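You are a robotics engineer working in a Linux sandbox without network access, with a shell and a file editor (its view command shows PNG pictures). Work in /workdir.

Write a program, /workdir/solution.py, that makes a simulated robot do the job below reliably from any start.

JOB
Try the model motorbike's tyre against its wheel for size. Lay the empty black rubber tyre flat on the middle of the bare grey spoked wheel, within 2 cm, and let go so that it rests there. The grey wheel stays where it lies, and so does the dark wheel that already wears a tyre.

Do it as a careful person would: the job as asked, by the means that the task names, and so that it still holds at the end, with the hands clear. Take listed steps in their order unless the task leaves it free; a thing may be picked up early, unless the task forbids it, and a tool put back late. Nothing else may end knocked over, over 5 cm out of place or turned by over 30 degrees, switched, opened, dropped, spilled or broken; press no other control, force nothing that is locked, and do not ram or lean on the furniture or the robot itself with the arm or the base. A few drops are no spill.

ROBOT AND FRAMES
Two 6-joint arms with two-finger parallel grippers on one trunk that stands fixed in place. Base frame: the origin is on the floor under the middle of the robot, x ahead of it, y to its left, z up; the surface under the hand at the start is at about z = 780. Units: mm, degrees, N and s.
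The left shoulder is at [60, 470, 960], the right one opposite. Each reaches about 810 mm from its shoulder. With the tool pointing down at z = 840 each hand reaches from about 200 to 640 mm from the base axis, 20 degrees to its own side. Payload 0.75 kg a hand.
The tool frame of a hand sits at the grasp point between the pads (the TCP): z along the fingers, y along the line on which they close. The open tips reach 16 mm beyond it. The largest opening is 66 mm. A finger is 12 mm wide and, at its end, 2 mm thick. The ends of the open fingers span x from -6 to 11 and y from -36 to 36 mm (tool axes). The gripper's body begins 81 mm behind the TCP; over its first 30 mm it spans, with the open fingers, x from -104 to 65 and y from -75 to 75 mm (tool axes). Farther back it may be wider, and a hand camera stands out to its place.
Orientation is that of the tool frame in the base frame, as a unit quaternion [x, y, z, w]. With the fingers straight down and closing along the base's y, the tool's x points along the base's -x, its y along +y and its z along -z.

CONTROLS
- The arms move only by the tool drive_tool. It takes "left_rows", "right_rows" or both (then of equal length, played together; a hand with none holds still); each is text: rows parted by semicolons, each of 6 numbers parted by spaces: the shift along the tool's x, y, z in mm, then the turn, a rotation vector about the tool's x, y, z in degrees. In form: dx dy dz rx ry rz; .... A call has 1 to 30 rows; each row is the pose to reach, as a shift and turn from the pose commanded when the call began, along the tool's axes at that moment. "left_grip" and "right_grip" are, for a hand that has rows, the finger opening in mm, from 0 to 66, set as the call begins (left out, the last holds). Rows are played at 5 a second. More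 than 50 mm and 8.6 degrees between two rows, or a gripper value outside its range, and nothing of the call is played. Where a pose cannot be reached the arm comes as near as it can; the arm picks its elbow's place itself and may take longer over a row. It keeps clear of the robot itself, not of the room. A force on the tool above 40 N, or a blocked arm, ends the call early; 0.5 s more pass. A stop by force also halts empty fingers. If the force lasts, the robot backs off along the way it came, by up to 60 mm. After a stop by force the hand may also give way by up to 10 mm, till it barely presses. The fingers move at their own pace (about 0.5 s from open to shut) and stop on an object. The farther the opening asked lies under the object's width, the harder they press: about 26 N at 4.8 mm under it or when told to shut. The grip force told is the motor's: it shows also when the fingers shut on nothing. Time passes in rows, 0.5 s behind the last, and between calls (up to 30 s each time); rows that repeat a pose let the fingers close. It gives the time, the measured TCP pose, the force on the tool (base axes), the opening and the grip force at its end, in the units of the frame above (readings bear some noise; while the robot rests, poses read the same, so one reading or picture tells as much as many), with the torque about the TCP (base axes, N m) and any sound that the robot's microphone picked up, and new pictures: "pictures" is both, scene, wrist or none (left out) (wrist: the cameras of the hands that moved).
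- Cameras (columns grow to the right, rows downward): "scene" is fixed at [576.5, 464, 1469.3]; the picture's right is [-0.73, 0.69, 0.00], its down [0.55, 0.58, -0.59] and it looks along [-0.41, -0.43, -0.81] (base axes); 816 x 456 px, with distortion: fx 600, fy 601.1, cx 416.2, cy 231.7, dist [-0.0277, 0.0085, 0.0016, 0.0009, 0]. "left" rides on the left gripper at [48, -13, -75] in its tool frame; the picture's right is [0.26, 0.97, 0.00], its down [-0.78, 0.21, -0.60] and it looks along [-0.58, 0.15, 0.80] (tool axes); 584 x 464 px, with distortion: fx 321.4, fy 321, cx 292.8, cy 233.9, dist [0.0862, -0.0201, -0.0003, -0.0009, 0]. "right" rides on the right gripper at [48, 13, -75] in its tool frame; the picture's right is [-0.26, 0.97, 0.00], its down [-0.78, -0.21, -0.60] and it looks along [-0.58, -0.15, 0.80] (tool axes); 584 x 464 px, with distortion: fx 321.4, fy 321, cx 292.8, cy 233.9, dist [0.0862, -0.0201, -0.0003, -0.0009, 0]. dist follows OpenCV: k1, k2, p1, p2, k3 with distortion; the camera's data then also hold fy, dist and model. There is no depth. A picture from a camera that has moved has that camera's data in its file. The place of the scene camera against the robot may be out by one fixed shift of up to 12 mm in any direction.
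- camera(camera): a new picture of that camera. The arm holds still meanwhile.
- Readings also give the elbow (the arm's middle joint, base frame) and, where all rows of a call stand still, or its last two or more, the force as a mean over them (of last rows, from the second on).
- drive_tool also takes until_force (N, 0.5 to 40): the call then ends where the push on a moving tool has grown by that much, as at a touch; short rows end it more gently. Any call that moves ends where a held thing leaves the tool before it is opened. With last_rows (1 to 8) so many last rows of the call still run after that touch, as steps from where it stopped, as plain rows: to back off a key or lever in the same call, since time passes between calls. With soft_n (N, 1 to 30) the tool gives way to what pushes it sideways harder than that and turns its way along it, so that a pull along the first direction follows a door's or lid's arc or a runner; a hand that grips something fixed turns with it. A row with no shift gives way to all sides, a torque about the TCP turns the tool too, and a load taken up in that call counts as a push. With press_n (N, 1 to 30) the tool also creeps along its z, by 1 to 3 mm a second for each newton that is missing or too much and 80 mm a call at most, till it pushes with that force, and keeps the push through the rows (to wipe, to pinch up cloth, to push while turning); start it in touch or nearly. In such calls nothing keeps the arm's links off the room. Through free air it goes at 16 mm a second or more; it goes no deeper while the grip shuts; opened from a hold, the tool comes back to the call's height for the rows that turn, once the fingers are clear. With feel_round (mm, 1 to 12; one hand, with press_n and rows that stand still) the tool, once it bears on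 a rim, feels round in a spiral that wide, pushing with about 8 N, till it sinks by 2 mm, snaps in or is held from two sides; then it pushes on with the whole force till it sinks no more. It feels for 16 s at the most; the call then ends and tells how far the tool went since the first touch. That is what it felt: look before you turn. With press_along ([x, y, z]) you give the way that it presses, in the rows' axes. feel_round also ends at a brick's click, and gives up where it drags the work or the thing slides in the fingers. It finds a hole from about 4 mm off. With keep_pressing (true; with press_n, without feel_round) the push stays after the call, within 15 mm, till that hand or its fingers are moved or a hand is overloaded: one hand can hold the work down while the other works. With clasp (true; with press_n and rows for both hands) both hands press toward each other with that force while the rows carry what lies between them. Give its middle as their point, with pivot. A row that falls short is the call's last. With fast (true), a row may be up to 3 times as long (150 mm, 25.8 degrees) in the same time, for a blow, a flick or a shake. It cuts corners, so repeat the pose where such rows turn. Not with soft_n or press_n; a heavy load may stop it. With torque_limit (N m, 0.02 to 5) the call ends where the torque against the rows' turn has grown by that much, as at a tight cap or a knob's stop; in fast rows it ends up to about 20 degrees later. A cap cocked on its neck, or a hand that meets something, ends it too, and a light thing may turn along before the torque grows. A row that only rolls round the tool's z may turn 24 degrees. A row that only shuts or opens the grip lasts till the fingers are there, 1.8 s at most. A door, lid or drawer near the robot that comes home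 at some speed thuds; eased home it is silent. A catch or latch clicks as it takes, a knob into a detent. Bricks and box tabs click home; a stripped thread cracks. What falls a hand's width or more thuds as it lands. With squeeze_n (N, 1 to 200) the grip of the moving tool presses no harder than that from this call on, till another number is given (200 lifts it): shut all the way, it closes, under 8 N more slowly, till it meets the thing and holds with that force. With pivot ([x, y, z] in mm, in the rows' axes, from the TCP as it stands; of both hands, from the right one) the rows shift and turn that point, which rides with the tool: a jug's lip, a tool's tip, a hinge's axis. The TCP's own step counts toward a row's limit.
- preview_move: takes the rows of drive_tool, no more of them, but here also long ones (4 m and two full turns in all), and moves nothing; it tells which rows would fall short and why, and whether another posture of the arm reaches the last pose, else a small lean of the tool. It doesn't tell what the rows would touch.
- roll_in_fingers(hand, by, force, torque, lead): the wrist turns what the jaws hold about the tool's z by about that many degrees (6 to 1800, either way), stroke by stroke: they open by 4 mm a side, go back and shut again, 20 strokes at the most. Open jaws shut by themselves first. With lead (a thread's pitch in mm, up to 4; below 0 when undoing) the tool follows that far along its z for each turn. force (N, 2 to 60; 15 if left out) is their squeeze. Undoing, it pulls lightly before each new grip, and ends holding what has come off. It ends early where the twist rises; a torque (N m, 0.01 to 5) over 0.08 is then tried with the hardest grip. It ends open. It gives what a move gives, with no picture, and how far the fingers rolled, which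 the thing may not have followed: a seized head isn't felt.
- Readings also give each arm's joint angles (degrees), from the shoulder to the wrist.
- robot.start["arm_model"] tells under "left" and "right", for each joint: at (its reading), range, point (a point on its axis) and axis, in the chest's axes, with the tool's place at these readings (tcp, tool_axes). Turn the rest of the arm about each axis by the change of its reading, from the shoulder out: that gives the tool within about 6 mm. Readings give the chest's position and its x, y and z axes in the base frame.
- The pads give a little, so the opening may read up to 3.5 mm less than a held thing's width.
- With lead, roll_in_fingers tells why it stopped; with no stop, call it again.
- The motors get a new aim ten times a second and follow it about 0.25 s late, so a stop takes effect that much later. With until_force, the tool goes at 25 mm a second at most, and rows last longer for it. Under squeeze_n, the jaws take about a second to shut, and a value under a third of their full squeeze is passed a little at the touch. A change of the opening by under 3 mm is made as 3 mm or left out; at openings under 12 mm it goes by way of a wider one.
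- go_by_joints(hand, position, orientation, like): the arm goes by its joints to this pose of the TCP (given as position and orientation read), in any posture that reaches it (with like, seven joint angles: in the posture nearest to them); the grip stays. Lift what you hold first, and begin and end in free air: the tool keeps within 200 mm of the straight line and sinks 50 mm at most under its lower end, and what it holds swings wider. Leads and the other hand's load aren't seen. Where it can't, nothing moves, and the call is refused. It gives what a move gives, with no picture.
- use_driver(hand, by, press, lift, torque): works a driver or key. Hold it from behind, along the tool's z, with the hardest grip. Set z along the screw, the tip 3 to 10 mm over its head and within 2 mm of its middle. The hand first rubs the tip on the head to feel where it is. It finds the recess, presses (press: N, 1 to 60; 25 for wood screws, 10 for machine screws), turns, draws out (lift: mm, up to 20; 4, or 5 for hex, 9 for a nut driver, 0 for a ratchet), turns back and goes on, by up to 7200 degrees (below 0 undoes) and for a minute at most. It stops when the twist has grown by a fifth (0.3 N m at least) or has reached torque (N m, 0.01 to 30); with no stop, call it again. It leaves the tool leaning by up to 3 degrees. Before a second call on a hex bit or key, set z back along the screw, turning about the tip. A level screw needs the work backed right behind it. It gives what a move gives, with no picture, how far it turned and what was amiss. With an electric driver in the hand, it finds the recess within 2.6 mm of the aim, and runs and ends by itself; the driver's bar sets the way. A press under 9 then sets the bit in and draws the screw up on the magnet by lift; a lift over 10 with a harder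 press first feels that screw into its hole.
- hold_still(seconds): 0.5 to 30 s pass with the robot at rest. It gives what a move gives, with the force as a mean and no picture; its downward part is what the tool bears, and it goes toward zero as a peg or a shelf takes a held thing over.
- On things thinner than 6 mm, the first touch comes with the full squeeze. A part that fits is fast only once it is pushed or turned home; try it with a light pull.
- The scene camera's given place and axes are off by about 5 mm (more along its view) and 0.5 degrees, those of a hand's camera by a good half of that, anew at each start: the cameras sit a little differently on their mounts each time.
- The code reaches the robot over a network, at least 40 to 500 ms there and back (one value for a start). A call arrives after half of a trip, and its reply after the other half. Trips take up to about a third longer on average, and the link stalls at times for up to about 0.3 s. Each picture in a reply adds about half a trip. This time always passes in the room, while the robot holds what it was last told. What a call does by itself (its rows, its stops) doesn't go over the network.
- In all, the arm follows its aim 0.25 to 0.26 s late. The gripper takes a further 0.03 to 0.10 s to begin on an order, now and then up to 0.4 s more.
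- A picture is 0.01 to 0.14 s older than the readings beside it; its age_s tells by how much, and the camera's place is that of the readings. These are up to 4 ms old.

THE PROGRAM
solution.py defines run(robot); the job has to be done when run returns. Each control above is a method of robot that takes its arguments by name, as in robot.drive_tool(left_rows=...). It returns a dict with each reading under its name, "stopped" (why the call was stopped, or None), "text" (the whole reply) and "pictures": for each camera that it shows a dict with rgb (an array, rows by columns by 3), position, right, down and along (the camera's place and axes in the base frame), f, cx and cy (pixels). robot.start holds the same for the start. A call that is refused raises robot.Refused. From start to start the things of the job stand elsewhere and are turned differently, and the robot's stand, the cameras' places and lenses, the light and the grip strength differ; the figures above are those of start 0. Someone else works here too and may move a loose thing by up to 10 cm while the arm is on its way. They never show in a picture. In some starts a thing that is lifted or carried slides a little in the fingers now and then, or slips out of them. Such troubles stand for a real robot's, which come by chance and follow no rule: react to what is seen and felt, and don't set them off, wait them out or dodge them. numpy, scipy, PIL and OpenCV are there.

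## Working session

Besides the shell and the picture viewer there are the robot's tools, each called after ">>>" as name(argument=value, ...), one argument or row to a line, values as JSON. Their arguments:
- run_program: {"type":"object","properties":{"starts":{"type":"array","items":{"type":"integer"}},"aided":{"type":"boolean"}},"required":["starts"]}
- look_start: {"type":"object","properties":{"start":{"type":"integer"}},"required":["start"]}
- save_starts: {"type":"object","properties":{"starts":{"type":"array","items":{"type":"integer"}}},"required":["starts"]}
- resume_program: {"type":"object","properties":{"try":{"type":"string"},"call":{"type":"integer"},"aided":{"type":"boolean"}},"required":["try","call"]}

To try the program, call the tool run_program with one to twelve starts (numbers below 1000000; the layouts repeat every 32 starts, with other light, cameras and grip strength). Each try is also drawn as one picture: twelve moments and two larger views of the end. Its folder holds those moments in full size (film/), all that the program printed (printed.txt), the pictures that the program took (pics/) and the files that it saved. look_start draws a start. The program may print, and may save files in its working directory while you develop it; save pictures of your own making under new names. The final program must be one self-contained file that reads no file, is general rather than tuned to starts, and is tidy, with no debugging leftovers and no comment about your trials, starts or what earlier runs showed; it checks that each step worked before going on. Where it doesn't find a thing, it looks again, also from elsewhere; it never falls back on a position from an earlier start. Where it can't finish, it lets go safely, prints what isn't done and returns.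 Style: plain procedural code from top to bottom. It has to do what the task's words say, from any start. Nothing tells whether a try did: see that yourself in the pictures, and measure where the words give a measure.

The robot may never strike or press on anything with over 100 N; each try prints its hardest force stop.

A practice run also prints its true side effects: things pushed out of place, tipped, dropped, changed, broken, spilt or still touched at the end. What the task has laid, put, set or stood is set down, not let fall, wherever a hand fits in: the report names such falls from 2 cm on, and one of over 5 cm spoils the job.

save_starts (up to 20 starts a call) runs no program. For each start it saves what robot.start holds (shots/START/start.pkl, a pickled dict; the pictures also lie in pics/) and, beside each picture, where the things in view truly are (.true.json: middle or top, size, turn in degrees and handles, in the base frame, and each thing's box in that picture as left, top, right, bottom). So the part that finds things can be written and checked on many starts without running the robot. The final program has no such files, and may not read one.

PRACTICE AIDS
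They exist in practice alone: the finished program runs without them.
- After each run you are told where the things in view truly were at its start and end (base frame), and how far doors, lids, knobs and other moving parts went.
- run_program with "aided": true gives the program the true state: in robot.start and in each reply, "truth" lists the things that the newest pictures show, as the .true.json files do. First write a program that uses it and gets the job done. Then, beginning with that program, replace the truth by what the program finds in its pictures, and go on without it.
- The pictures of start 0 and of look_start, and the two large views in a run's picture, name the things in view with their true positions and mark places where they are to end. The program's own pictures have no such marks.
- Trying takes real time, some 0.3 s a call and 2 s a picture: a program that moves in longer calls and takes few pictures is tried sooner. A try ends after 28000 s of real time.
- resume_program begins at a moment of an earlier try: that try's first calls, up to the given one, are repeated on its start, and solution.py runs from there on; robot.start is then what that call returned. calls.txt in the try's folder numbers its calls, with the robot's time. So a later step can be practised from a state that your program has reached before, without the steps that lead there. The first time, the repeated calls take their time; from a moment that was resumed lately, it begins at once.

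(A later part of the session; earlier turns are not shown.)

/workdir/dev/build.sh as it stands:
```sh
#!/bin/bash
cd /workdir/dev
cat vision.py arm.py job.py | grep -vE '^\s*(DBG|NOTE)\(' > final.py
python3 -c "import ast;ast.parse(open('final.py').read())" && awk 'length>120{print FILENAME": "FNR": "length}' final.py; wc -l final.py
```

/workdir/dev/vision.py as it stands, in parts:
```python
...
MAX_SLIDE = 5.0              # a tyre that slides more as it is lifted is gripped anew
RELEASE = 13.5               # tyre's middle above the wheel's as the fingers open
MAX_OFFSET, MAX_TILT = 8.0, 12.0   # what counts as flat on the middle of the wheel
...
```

>>> run_program(
  starts=[16428,13065,28,5218,14186,24,25,4001],
  aided=true,
)

```text
start 16428: the program ran to its end; ended at 43 s after 25 calls; force stops 0; side effects: none; picture: runs/032_start16428/film.png
truly, at the start (base frame, mm): black rubber tyre middle [440.0, 250.0, 787.0]; grey spoked wheel middle [376.0, 50.0, 787.0], turned 159.0 degrees; grey model engine middle [438.0, -147.0, 793.0], turned -90.0 degrees; timer dial middle [575.0, -185.0, 828.0], turned to 0.0 degrees (shut 0.0, open 355.0); kitchen timer middle [575.0, -185.0, 797.0], turned -90.0 degrees; black computer mouse middle [630.0, -69.0, 801.0], turned -87.0 degrees; left mouse button middle [653.0, -50.0, 810.0], turned to -0.0 degrees (shut 0.0, open 2.0); right mouse button middle [656.0, -85.0, 810.0], turned to -0.0 degrees (shut 0.0, open 2.0); scroll wheel middle [662.0, -68.0, 802.0], turned to 0.0 degrees (shut 0.0, open 360.0); steel tweezers middle [654.0, 112.0, 788.0], turned 43.0 degrees; tweezer leg middle [652.0, 102.0, 788.0], turned to -0.0 degrees (shut 0.0, open 6.0); tiny black bracket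 middle [642.0, 168.0, 785.0], turned -85.0 degrees; instruction sheet middle [657.0, 175.0, 783.0], its own corners [[502.0, 268.0, 780.0], [517.0, 61.0, 780.0], [811.0, 82.0, 783.0], [797.0, 289.0, 784.0]], 100% lying open
truly, at the end (base frame, mm): black rubber tyre middle [376.0, 48.0, 799.0]; grey spoked wheel middle [376.0, 50.0, 787.0], turned 158.0 degrees; pencil middle [600.0, -425.0, 784.0], turned -2.0 degrees; wooden display base middle [610.0, 590.0, 789.0], turned -90.0 degrees; steel parts dish middle [595.0, -305.0, 801.0], turned -90.0 degrees; grey model engine middle [438.0, -147.0, 793.0], turned -90.0 degrees; timer dial middle [575.0, -185.0, 828.0], turned to 0.0 degrees (shut 0.0, open 355.0); magnifying glass middle [650.0, -550.0, 789.0], turned -20.0 degrees; wooden stirrer middle [557.0, 755.0, 781.0], turned -88.0 degrees; kitchen timer middle [575.0, -185.0, 797.0], turned -90.0 degrees
truly, parts that move: timer dial turns from 0 (shut) to 355 (open) degrees: 0 at the start, 0 to 0 on the way, 0 at the end; left mouse button turns from 0 (shut) to 2 (open) degrees: -0 at the start, -0 to -0 on the way, -0 at the end; right mouse button turns from 0 (shut) to 2 (open) degrees: -0 at the start, -0 to -0 on the way, -0 at the end; scroll wheel turns from 0 (shut) to 360 (open) degrees: 0 at the start, 0 to 0 on the way, 0 at the end; tweezer leg turns from 0 (shut) to 6 (open) degrees: -0 at the start, -0 to -0 on the way, -0 at the end
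Done: the tyre rests on the wheel, 1 mm from its middle.

start 13065: the program ran to its end; ended at 45 s after 26 calls; force stops 0; side effects: none; picture: runs/032_start13065/film.png
truly, at the start (base frame, mm): black rubber tyre middle [440.0, 200.0, 787.0]; grey spoked wheel middle [376.0, 71.0, 787.0], turned 54.0 degrees; grey model engine middle [312.0, -92.0, 793.0], turned -90.0 degrees; wooden display base middle [610.0, 540.0, 789.0], turned -90.0 degrees; narrow sprue middle [698.0, 357.0, 787.0], turned -90.0 degrees; timer dial middle [575.0, -235.0, 828.0], turned to 0.0 degrees (shut 0.0, open 355.0); black computer mouse middle [630.0, -119.0, 801.0], turned -87.0 degrees; steel tweezers middle [654.0, 62.0, 788.0], turned 43.0 degrees; tiny black bracket middle [642.0, 118.0, 785.0], turned -85.0 degrees; tweezer leg middle [652.0, 52.0, 788.0], turned to -0.0 degrees (shut 0.0, open 6.0); kitchen timer middle [575.0, -235.0, 797.0], turned -90.0 degrees; instruction sheet middle [657.0, 125.0, 783.0], its own corners [[502.0, 218.0, 780.0], [517.0, 11.0, 780.0], [811.0, 32.0, 783.0], [797.0, 239.0, 784.0]], 100% lying open; left mouse button middle [653.0, -100.0, 810.0], turned to -0.0 degrees (shut 0.0, open 2.0); right mouse button middle [656.0, -135.0, 810.0], turned to -0.0 degrees (shut 0.0, open 2.0); scroll wheel middle [662.0, -118.0, 802.0], turned to 0.0 degrees (shut 0.0, open 360.0); wooden stirrer middle [557.0, 705.0, 781.0], turned -88.0 degrees
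truly, at the end (base frame, mm): black rubber tyre middle [378.0, 69.0, 799.0]; grey spoked wheel middle [376.0, 71.0, 787.0], turned 55.0 degrees; pencil middle [600.0, -475.0, 784.0], turned -2.0 degrees; steel parts dish middle [595.0, -355.0, 801.0], turned -90.0 degrees; wooden display base middle [610.0, 540.0, 789.0], turned -90.0 degrees; timer dial middle [575.0, -235.0, 828.0], turned to 0.0 degrees (shut 0.0, open 355.0); kitchen timer middle [575.0, -235.0, 797.0], turned -90.0 degrees; grey model engine middle [312.0, -92.0, 793.0], turned -90.0 degrees; magnifying glass middle [650.0, -600.0, 789.0], turned -20.0 degrees
truly, parts that move: timer dial turns from 0 (shut) to 355 (open) degrees: 0 at the start, 0 to 0 on the way, 0 at the end; tweezer leg turns from 0 (shut) to 6 (open) degrees: -0 at the start, -0 to -0 on the way, -0 at the end; left mouse button turns from 0 (shut) to 2 (open) degrees: -0 at the start, -0 to -0 on the way, -0 at the end; right mouse button turns from 0 (shut) to 2 (open) degrees: -0 at the start, -0 to -0 on the way, -0 at the end; scroll wheel turns from 0 (shut) to 360 (open) degrees: 0 at the start, 0 to 0 on the way, 0 at the end
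Done: the tyre rests on the wheel, 2 mm from its middle.

start 28: the program ran to its end; ended at 48 s after 25 calls; force stops 0; side effects: none; picture: runs/032_start28/film.png
truly, at the start (base frame, mm): black rubber tyre middle [440.0, 200.0, 787.0]; grey spoked wheel middle [443.0, 57.0, 787.0], turned 110.0 degrees; grey model engine middle [358.0, -92.0, 793.0], turned -90.0 degrees; timer dial middle [575.0, -235.0, 828.0], turned to 0.0 degrees (shut 0.0, open 355.0); black computer mouse middle [630.0, -119.0, 801.0], turned -87.0 degrees; left mouse button middle [653.0, -100.0, 810.0], turned to -0.0 degrees (shut 0.0, open 2.0); kitchen timer middle [575.0, -235.0, 797.0], turned -90.0 degrees; steel tweezers middle [654.0, 62.0, 788.0], turned 43.0 degrees; right mouse button middle [656.0, -135.0, 810.0], turned to -0.0 degrees (shut 0.0, open 2.0); tweezer leg middle [652.0, 52.0, 788.0], turned to -0.0 degrees (shut 0.0, open 6.0); scroll wheel middle [662.0, -118.0, 802.0], turned to 0.0 degrees (shut 0.0, open 360.0); tiny black bracket middle [642.0, 118.0, 785.0], turned -85.0 degrees; wooden display base middle [610.0, 540.0, 789.0], turned -90.0 degrees; instruction sheet middle [657.0, 125.0, 783.0], its own corners [[502.0, 218.0, 780.0], [517.0, 11.0, 780.0], [811.0, 32.0, 783.0], [797.0, 239.0, 784.0]], 100% lying open; narrow sprue middle [698.0, 357.0, 787.0], turned -90.0 degrees
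truly, at the end (base frame, mm): black rubber tyre middle [444.0, 55.0, 799.0]; grey spoked wheel middle [443.0, 56.0, 787.0], turned 110.0 degrees; pencil middle [600.0, -475.0, 784.0], turned -2.0 degrees; steel parts dish middle [595.0, -355.0, 801.0], turned -90.0 degrees; timer dial middle [575.0, -235.0, 828.0], turned to 0.0 degrees (shut 0.0, open 355.0); kitchen timer middle [575.0, -235.0, 797.0], turned -90.0 degrees; grey model engine middle [358.0, -92.0, 793.0], turned -90.0 degrees; magnifying glass middle [650.0, -600.0, 789.0], turned -20.0 degrees
truly, parts that move: timer dial turns from 0 (shut) to 355 (open) degrees: 0 at the start, 0 to 0 on the way, 0 at the end; left mouse button turns from 0 (shut) to 2 (open) degrees: -0 at the start, -0 to -0 on the way, -0 at the end; right mouse button turns from 0 (shut) to 2 (open) degrees: -0 at the start, -0 to -0 on the way, -0 at the end; tweezer leg turns from 0 (shut) to 6 (open) degrees: -0 at the start, -0 to -0 on the way, -0 at the end; scroll wheel turns from 0 (shut) to 360 (open) degrees: 0 at the start, 0 to 0 on the way, 0 at the end
Done: the tyre rests on the wheel, 1 mm from its middle.

start 5218: the program ran to its end; ended at 41 s after 27 calls; force stops 0; side effects: none; picture: runs/032_start5218/film.png
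truly, at the start (base frame, mm): black rubber tyre middle [440.0, 250.0, 787.0]; grey spoked wheel middle [386.0, 168.0, 787.0], turned 121.0 degrees; grey model engine middle [438.0, 14.0, 793.0], turned -90.0 degrees; wooden display base middle [610.0, 590.0, 789.0], turned -90.0 degrees; timer dial middle [575.0, -185.0, 828.0], turned to 0.0 degrees (shut 0.0, open 355.0); black computer mouse middle [630.0, -69.0, 801.0], turned -87.0 degrees; kitchen timer middle [575.0, -185.0, 797.0], turned -90.0 degrees; left mouse button middle [653.0, -50.0, 810.0], turned to -0.0 degrees (shut 0.0, open 2.0); steel tweezers middle [654.0, 112.0, 788.0], turned 43.0 degrees; tweezer leg middle [652.0, 102.0, 788.0], turned to -0.0 degrees (shut 0.0, open 6.0); wooden stirrer middle [557.0, 755.0, 781.0], turned -88.0 degrees; right mouse button middle [656.0, -85.0, 810.0], turned to -0.0 degrees (shut 0.0, open 2.0); scroll wheel middle [662.0, -68.0, 802.0], turned to 0.0 degrees (shut 0.0, open 360.0); narrow sprue middle [698.0, 407.0, 787.0], turned -90.0 degrees; tiny black bracket middle [642.0, 168.0, 785.0], turned -85.0 degrees; yellow paint brush middle [592.0, 740.0, 782.0], turned -96.0 degrees
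truly, at the end (base frame, mm): black rubber tyre middle [387.0, 166.0, 799.0]; grey spoked wheel middle [386.0, 168.0, 787.0], turned 121.0 degrees; pencil middle [600.0, -425.0, 784.0], turned -2.0 degrees; wooden display base middle [610.0, 590.0, 789.0], turned -90.0 degrees; steel parts dish middle [595.0, -305.0, 801.0], turned -90.0 degrees; timer dial middle [575.0, -185.0, 828.0], turned to 0.0 degrees (shut 0.0, open 355.0); magnifying glass middle [650.0, -550.0, 789.0], turned -20.0 degrees; kitchen timer middle [575.0, -185.0, 797.0], turned -90.0 degrees
truly, parts that move: timer dial turns from 0 (shut) to 355 (open) degrees: 0 at the start, 0 to 0 on the way, 0 at the end; left mouse button turns from 0 (shut) to 2 (open) degrees: -0 at the start, -0 to -0 on the way, -0 at the end; tweezer leg turns from 0 (shut) to 6 (open) degrees: -0 at the start, -0 to -0 on the way, -0 at the end; right mouse button turns from 0 (shut) to 2 (open) degrees: -0 at the start, -0 to -0 on the way, -0 at the end; scroll wheel turns from 0 (shut) to 360 (open) degrees: 0 at the start, 0 to 0 on the way, 0 at the end
Done: the tyre rests on the wheel, 2 mm from its middle.

start 14186: the program ran to its end; ended at 42 s after 27 calls; force stops 0; side effects: none; picture: runs/032_start14186/film.png
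truly, at the start (base frame, mm): black rubber tyre middle [440.0, 200.0, 787.0]; grey spoked wheel middle [448.0, 49.0, 787.0], turned -52.0 degrees; wooden display base middle [610.0, 540.0, 789.0], turned -90.0 degrees; grey model engine middle [438.0, -211.0, 793.0], turned -90.0 degrees; narrow sprue middle [698.0, 357.0, 787.0], turned -90.0 degrees; instruction sheet middle [657.0, 125.0, 783.0], its own corners [[502.0, 218.0, 780.0], [517.0, 11.0, 780.0], [811.0, 32.0, 783.0], [796.0, 239.0, 784.0]], 100% lying open; timer dial middle [575.0, -235.0, 828.0], turned to 0.0 degrees (shut 0.0, open 355.0); kitchen timer middle [575.0, -235.0, 797.0], turned -90.0 degrees; yellow paint brush middle [592.0, 691.0, 782.0], turned -96.0 degrees; black computer mouse middle [630.0, -119.0, 801.0], turned -87.0 degrees; lamp head middle [740.0, 568.0, 1173.0], turned to 0.0 degrees (shut -25.0, open 45.0); steel tweezers middle [654.0, 62.0, 788.0], turned 43.0 degrees; left mouse button middle [653.0, -100.0, 810.0], turned to -0.0 degrees (shut 0.0, open 2.0); tweezer leg middle [652.0, 52.0, 788.0], turned to -0.0 degrees (shut 0.0, open 6.0); right mouse button middle [656.0, -135.0, 810.0], turned to -0.0 degrees (shut 0.0, open 2.0); scroll wheel middle [662.0, -117.0, 802.0], turned to 0.0 degrees (shut 0.0, open 360.0)
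truly, at the end (base frame, mm): black rubber tyre middle [449.0, 48.0, 799.0]; grey spoked wheel middle [448.0, 49.0, 787.0], turned -51.0 degrees; pencil middle [600.0, -475.0, 784.0], turned -2.0 degrees; grey model engine middle [438.0, -211.0, 793.0], turned -90.0 degrees; steel parts dish middle [595.0, -355.0, 801.0], turned -90.0 degrees; timer dial middle [575.0, -235.0, 828.0], turned to 0.0 degrees (shut 0.0, open 355.0); kitchen timer middle [575.0, -235.0, 797.0], turned -90.0 degrees; magnifying glass middle [650.0, -600.0, 789.0], turned -20.0 degrees
truly, parts that move: timer dial turns from 0 (shut) to 355 (open) degrees: 0 at the start, 0 to 0 on the way, 0 at the end; lamp head turns from -25 (shut) to 45 (open) degrees: 0 at the start, 0 to 0 on the way, 0 at the end; left mouse button turns from 0 (shut) to 2 (open) degrees: -0 at the start, -0 to -0 on the way, -0 at the end; tweezer leg turns from 0 (shut) to 6 (open) degrees: -0 at the start, -0 to -0 on the way, -0 at the end; right mouse button turns from 0 (shut) to 2 (open) degrees: -0 at the start, -0 to -0 on the way, -0 at the end; scroll wheel turns from 0 (shut) to 360 (open) degrees: 0 at the start, 0 to 0 on the way, 0 at the end; nipper handle turns from 0 (shut) to 18 (open) degrees: -0 at the start, -0 to -0 on the way, -0 at the end
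Done: the tyre rests on the wheel, 1 mm from its middle.

start 24: the program ran to its end; ended at 50 s after 25 calls; force stops 0; side effects: none; picture: runs/032_start24/film.png
truly, at the start (base frame, mm): black rubber tyre middle [440.0, 250.0, 787.0]; grey spoked wheel middle [415.0, 42.0, 787.0], turned 47.0 degrees; grey model engine middle [438.0, -183.0, 793.0], turned -90.0 degrees; timer dial middle [575.0, -185.0, 828.0], turned to 0.0 degrees (shut 0.0, open 355.0); black computer mouse middle [630.0, -69.0, 801.0], turned -87.0 degrees; kitchen timer middle [575.0, -185.0, 797.0], turned -90.0 degrees; left mouse button middle [653.0, -50.0, 810.0], turned to -0.0 degrees (shut 0.0, open 2.0); right mouse button middle [656.0, -85.0, 810.0], turned to -0.0 degrees (shut 0.0, open 2.0); scroll wheel middle [662.0, -68.0, 802.0], turned to 0.0 degrees (shut 0.0, open 360.0); steel tweezers middle [654.0, 112.0, 788.0], turned 43.0 degrees; tweezer leg middle [652.0, 102.0, 788.0], turned to -0.0 degrees (shut 0.0, open 6.0); instruction sheet middle [657.0, 175.0, 783.0], its own corners [[502.0, 268.0, 780.0], [517.0, 61.0, 780.0], [811.0, 82.0, 783.0], [797.0, 289.0, 784.0]], 100% lying open; wooden display base middle [610.0, 590.0, 789.0], turned -90.0 degrees; narrow sprue middle [698.0, 407.0, 787.0], turned -90.0 degrees; steel parts dish middle [595.0, -305.0, 801.0], turned -90.0 degrees; blue sprue nippers middle [759.0, -31.0, 787.0], turned -90.0 degrees
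truly, at the end (base frame, mm): black rubber tyre middle [413.0, 43.0, 799.0]; grey spoked wheel middle [415.0, 42.0, 787.0], turned 47.0 degrees; pencil middle [600.0, -425.0, 784.0], turned -2.0 degrees; grey model engine middle [438.0, -183.0, 793.0], turned -90.0 degrees; steel parts dish middle [595.0, -305.0, 801.0], turned -90.0 degrees; timer dial middle [575.0, -185.0, 828.0], turned to 0.0 degrees (shut 0.0, open 355.0); magnifying glass middle [650.0, -550.0, 789.0], turned -20.0 degrees; kitchen timer middle [575.0, -185.0, 797.0], turned -90.0 degrees
truly, parts that move: timer dial turns from 0 (shut) to 355 (open) degrees: 0 at the start, 0 to 0 on the way, 0 at the end; left mouse button turns from 0 (shut) to 2 (open) degrees: -0 at the start, -0 to -0 on the way, -0 at the end; right mouse button turns from 0 (shut) to 2 (open) degrees: -0 at the start, -0 to -0 on the way, -0 at the end; scroll wheel turns from 0 (shut) to 360 (open) degrees: 0 at the start, 0 to 0 on the way, 0 at the end; tweezer leg turns from 0 (shut) to 6 (open) degrees: -0 at the start, -0 to -0 on the way, -0 at the end; nipper handle turns from 0 (shut) to 18 (open) degrees: -0 at the start, -0 to -0 on the way, -0 at the end
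Done: the tyre rests on the wheel, 1 mm from its middle.

start 25: the program ran to its end; ended at 57 s after 29 calls; force stops 0; side effects: none; picture: runs/032_start25/film.png
truly, at the start (base frame, mm): black rubber tyre middle [440.0, 200.0, 787.0]; grey spoked wheel middle [368.0, -16.0, 787.0], turned -114.0 degrees; grey model engine middle [438.0, -41.0, 793.0], turned -90.0 degrees; timer dial middle [575.0, -235.0, 828.0], turned to 0.0 degrees (shut 0.0, open 355.0); black computer mouse middle [630.0, -119.0, 801.0], turned -87.0 degrees; kitchen timer middle [575.0, -235.0, 797.0], turned -90.0 degrees; left mouse button middle [653.0, -100.0, 810.0], turned to -0.0 degrees (shut 0.0, open 2.0); right mouse button middle [656.0, -135.0, 810.0], turned to -0.0 degrees (shut 0.0, open 2.0); scroll wheel middle [662.0, -118.0, 802.0], turned to 0.0 degrees (shut 0.0, open 360.0); steel tweezers middle [654.0, 62.0, 788.0], turned 43.0 degrees; tweezer leg middle [652.0, 52.0, 788.0], turned to -0.0 degrees (shut 0.0, open 6.0); instruction sheet middle [657.0, 125.0, 783.0], its own corners [[502.0, 218.0, 780.0], [517.0, 11.0, 780.0], [811.0, 32.0, 783.0], [797.0, 239.0, 784.0]], 100% lying open; narrow sprue middle [698.0, 357.0, 787.0], turned -90.0 degrees; wooden display base middle [610.0, 540.0, 789.0], turned -90.0 degrees
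truly, at the end (base frame, mm): black rubber tyre middle [369.0, -16.0, 799.0]; grey spoked wheel middle [370.0, -17.0, 787.0], turned -112.0 degrees; pencil middle [600.0, -475.0, 784.0], turned -2.0 degrees; steel parts dish middle [595.0, -355.0, 801.0], turned -90.0 degrees; timer dial middle [575.0, -235.0, 828.0], turned to 0.0 degrees (shut 0.0, open 355.0); kitchen timer middle [575.0, -235.0, 797.0], turned -90.0 degrees; magnifying glass middle [650.0, -600.0, 789.0], turned -20.0 degrees
truly, parts that move: timer dial turns from 0 (shut) to 355 (open) degrees: 0 at the start, 0 to 0 on the way, 0 at the end; left mouse button turns from 0 (shut) to 2 (open) degrees: -0 at the start, -0 to -0 on the way, -0 at the end; right mouse button turns from 0 (shut) to 2 (open) degrees: -0 at the start, -0 to -0 on the way, -0 at the end; scroll wheel turns from 0 (shut) to 360 (open) degrees: 0 at the start, 0 to 0 on the way, 0 at the end; tweezer leg turns from 0 (shut) to 6 (open) degrees: -0 at the start, -0 to -0 on the way, -0 at the end; nipper handle turns from 0 (shut) to 18 (open) degrees: -0 at the start, -0 to -0 on the way, -0 at the end
Done: the tyre rests on the wheel, 2 mm from its middle.

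start 4001: the program ran to its end; ended at 39 s after 27 calls; force stops 0; side effects: none; picture: runs/032_start4001/film.png
truly, at the start (base frame, mm): black rubber tyre middle [440.0, 300.0, 787.0]; grey spoked wheel middle [364.0, 80.0, 787.0], turned -103.0 degrees; grey model engine middle [438.0, -31.0, 793.0], turned -90.0 degrees; timer dial middle [575.0, -135.0, 828.0], turned to 0.0 degrees (shut 0.0, open 355.0); kitchen timer middle [575.0, -135.0, 797.0], turned -90.0 degrees; wooden display base middle [610.0, 640.0, 789.0], turned -90.0 degrees; black computer mouse middle [630.0, -19.0, 801.0], turned -87.0 degrees; left mouse button middle [653.0, 0.0, 810.0], turned to -0.0 degrees (shut 0.0, open 2.0); right mouse button middle [656.0, -35.0, 810.0], turned to -0.0 degrees (shut 0.0, open 2.0); narrow sprue middle [698.0, 457.0, 787.0], turned -90.0 degrees; scroll wheel middle [662.0, -18.0, 802.0], turned to 0.0 degrees (shut 0.0, open 360.0); steel tweezers middle [654.0, 162.0, 788.0], turned 43.0 degrees; tweezer leg middle [652.0, 152.0, 788.0], turned to -0.0 degrees (shut 0.0, open 6.0); tiny black bracket middle [642.0, 218.0, 785.0], turned -85.0 degrees; instruction sheet middle [657.0, 225.0, 783.0], its own corners [[502.0, 318.0, 780.0], [517.0, 111.0, 780.0], [811.0, 132.0, 783.0], [797.0, 339.0, 784.0]], 100% lying open; steel parts dish middle [595.0, -255.0, 801.0], turned -90.0 degrees
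truly, at the end (base frame, mm): black rubber tyre middle [363.0, 80.0, 799.0]; grey spoked wheel middle [364.0, 80.0, 787.0], turned -104.0 degrees; pencil middle [600.0, -375.0, 784.0], turned -2.0 degrees; wooden display base middle [610.0, 640.0, 789.0], turned -90.0 degrees; steel parts dish middle [595.0, -255.0, 801.0], turned -90.0 degrees; magnifying glass middle [650.0, -500.0, 789.0], turned -20.0 degrees
truly, parts that move: timer dial turns from 0 (shut) to 355 (open) degrees: 0 at the start, 0 to 0 on the way, 0 at the end; left mouse button turns from 0 (shut) to 2 (open) degrees: -0 at the start, -0 to -0 on the way, -0 at the end; right mouse button turns from 0 (shut) to 2 (open) degrees: -0 at the start, -0 to -0 on the way, -0 at the end; scroll wheel turns from 0 (shut) to 360 (open) degrees: 0 at the start, 0 to 0 on the way, 0 at the end; tweezer leg turns from 0 (shut) to 6 (open) degrees: -0 at the start, -0 to -0 on the way, -0 at the end; nipper handle turns from 0 (shut) to 18 (open) degrees: -0 at the start, -0 to -0 on the way, -0 at the end
Done: the tyre rests on the wheel, 1 mm from its middle.
```

```bash
cd /workdir/dev; ./sm.sh 032 "RELEASE|RISEN|PUT|NONE|!" | cut -c1-220; sed -i "s/tyre's middle above the wheel's as the fingers open/tyre's middle above the wheel's as it is let go/" vision.py; ./build.sh && cp final.py ../solution.py; diff v5/final.py ../solution.py; grep -nE "open\(|pickle|truth|NOTE|DBG|import" ../solution.py; python3 -m pyflakes ../solution.py 2>&1 | head
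```

```text
== 032_start24
 RELEASE ([-2, 0, 13], tilt, 0, wheel, [415, 42, 787], 0); RISEN ([-2, 1, 12], tilt, 3, wheel, [415, 42, 787], 0);
== 032_start25
 RELEASE ([-1, 1, 11], tilt, 2, wheel, [370, -17, 788], 2); RISEN ([-1, 1, 12], tilt, 4, wheel, [370, -17, 787], 0);
== 032_start28
 RELEASE ([0, 0, 16], tilt, 1, wheel, [443, 57, 787], 0); RISEN ([1, -1, 12], tilt, 4, wheel, [443, 56, 787], 0);
== 032_start4001
 RELEASE ([0, -1, 15], tilt, 2, wheel, [364, 80, 787], 0); RISEN ([-1, 0, 12], tilt, 4, wheel, [364, 80, 787], 0);
== 032_start5218
 RELEASE ([0, 0, 15], tilt, 5, wheel, [386, 168, 787], 0); RISEN ([1, -2, 12], tilt, 4, wheel, [386, 168, 787], 0);
== 032_start13065
 RELEASE ([0, -1, 11], tilt, 2, wheel, [376, 71, 788], 1); RISEN ([2, -2, 12], tilt, 4, wheel, [376, 71, 787], 0);
== 032_start14186
 RELEASE ([1, -1, 16], tilt, 2, wheel, [448, 49, 787], 0); RISEN ([1, -1, 12], tilt, 4, wheel, [448, 49, 787], 0);
== 032_start16428
 RELEASE ([0, -1, 15], tilt, 1, wheel, [376, 50, 787], 0); RISEN ([0, -2, 12], tilt, 4, wheel, [376, 50, 787], 0);
562 final.py
25c25
< PLAY = np.array([0.14, 1.1, 0.0, 0.48, 0.15, 0.2, 0.2])   # how far each joint trails its command
---
> PLAY = np.array([0.12, 1.13, 0.0, 0.36, 0.1, 0.15, 0.15])   # how far each joint trails its command
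33c33
< RELEASE = 14.5               # tyre's middle above the wheel's as the fingers open
---
> RELEASE = 13.5               # tyre's middle above the wheel's as it is let go
2:import cv2
3:import numpy as np
4:from scipy import ndimage
5:from scipy.optimize import least_squares
6:from scipy.spatial.transform import Rotation
python3.13: No module named pyflakes
```

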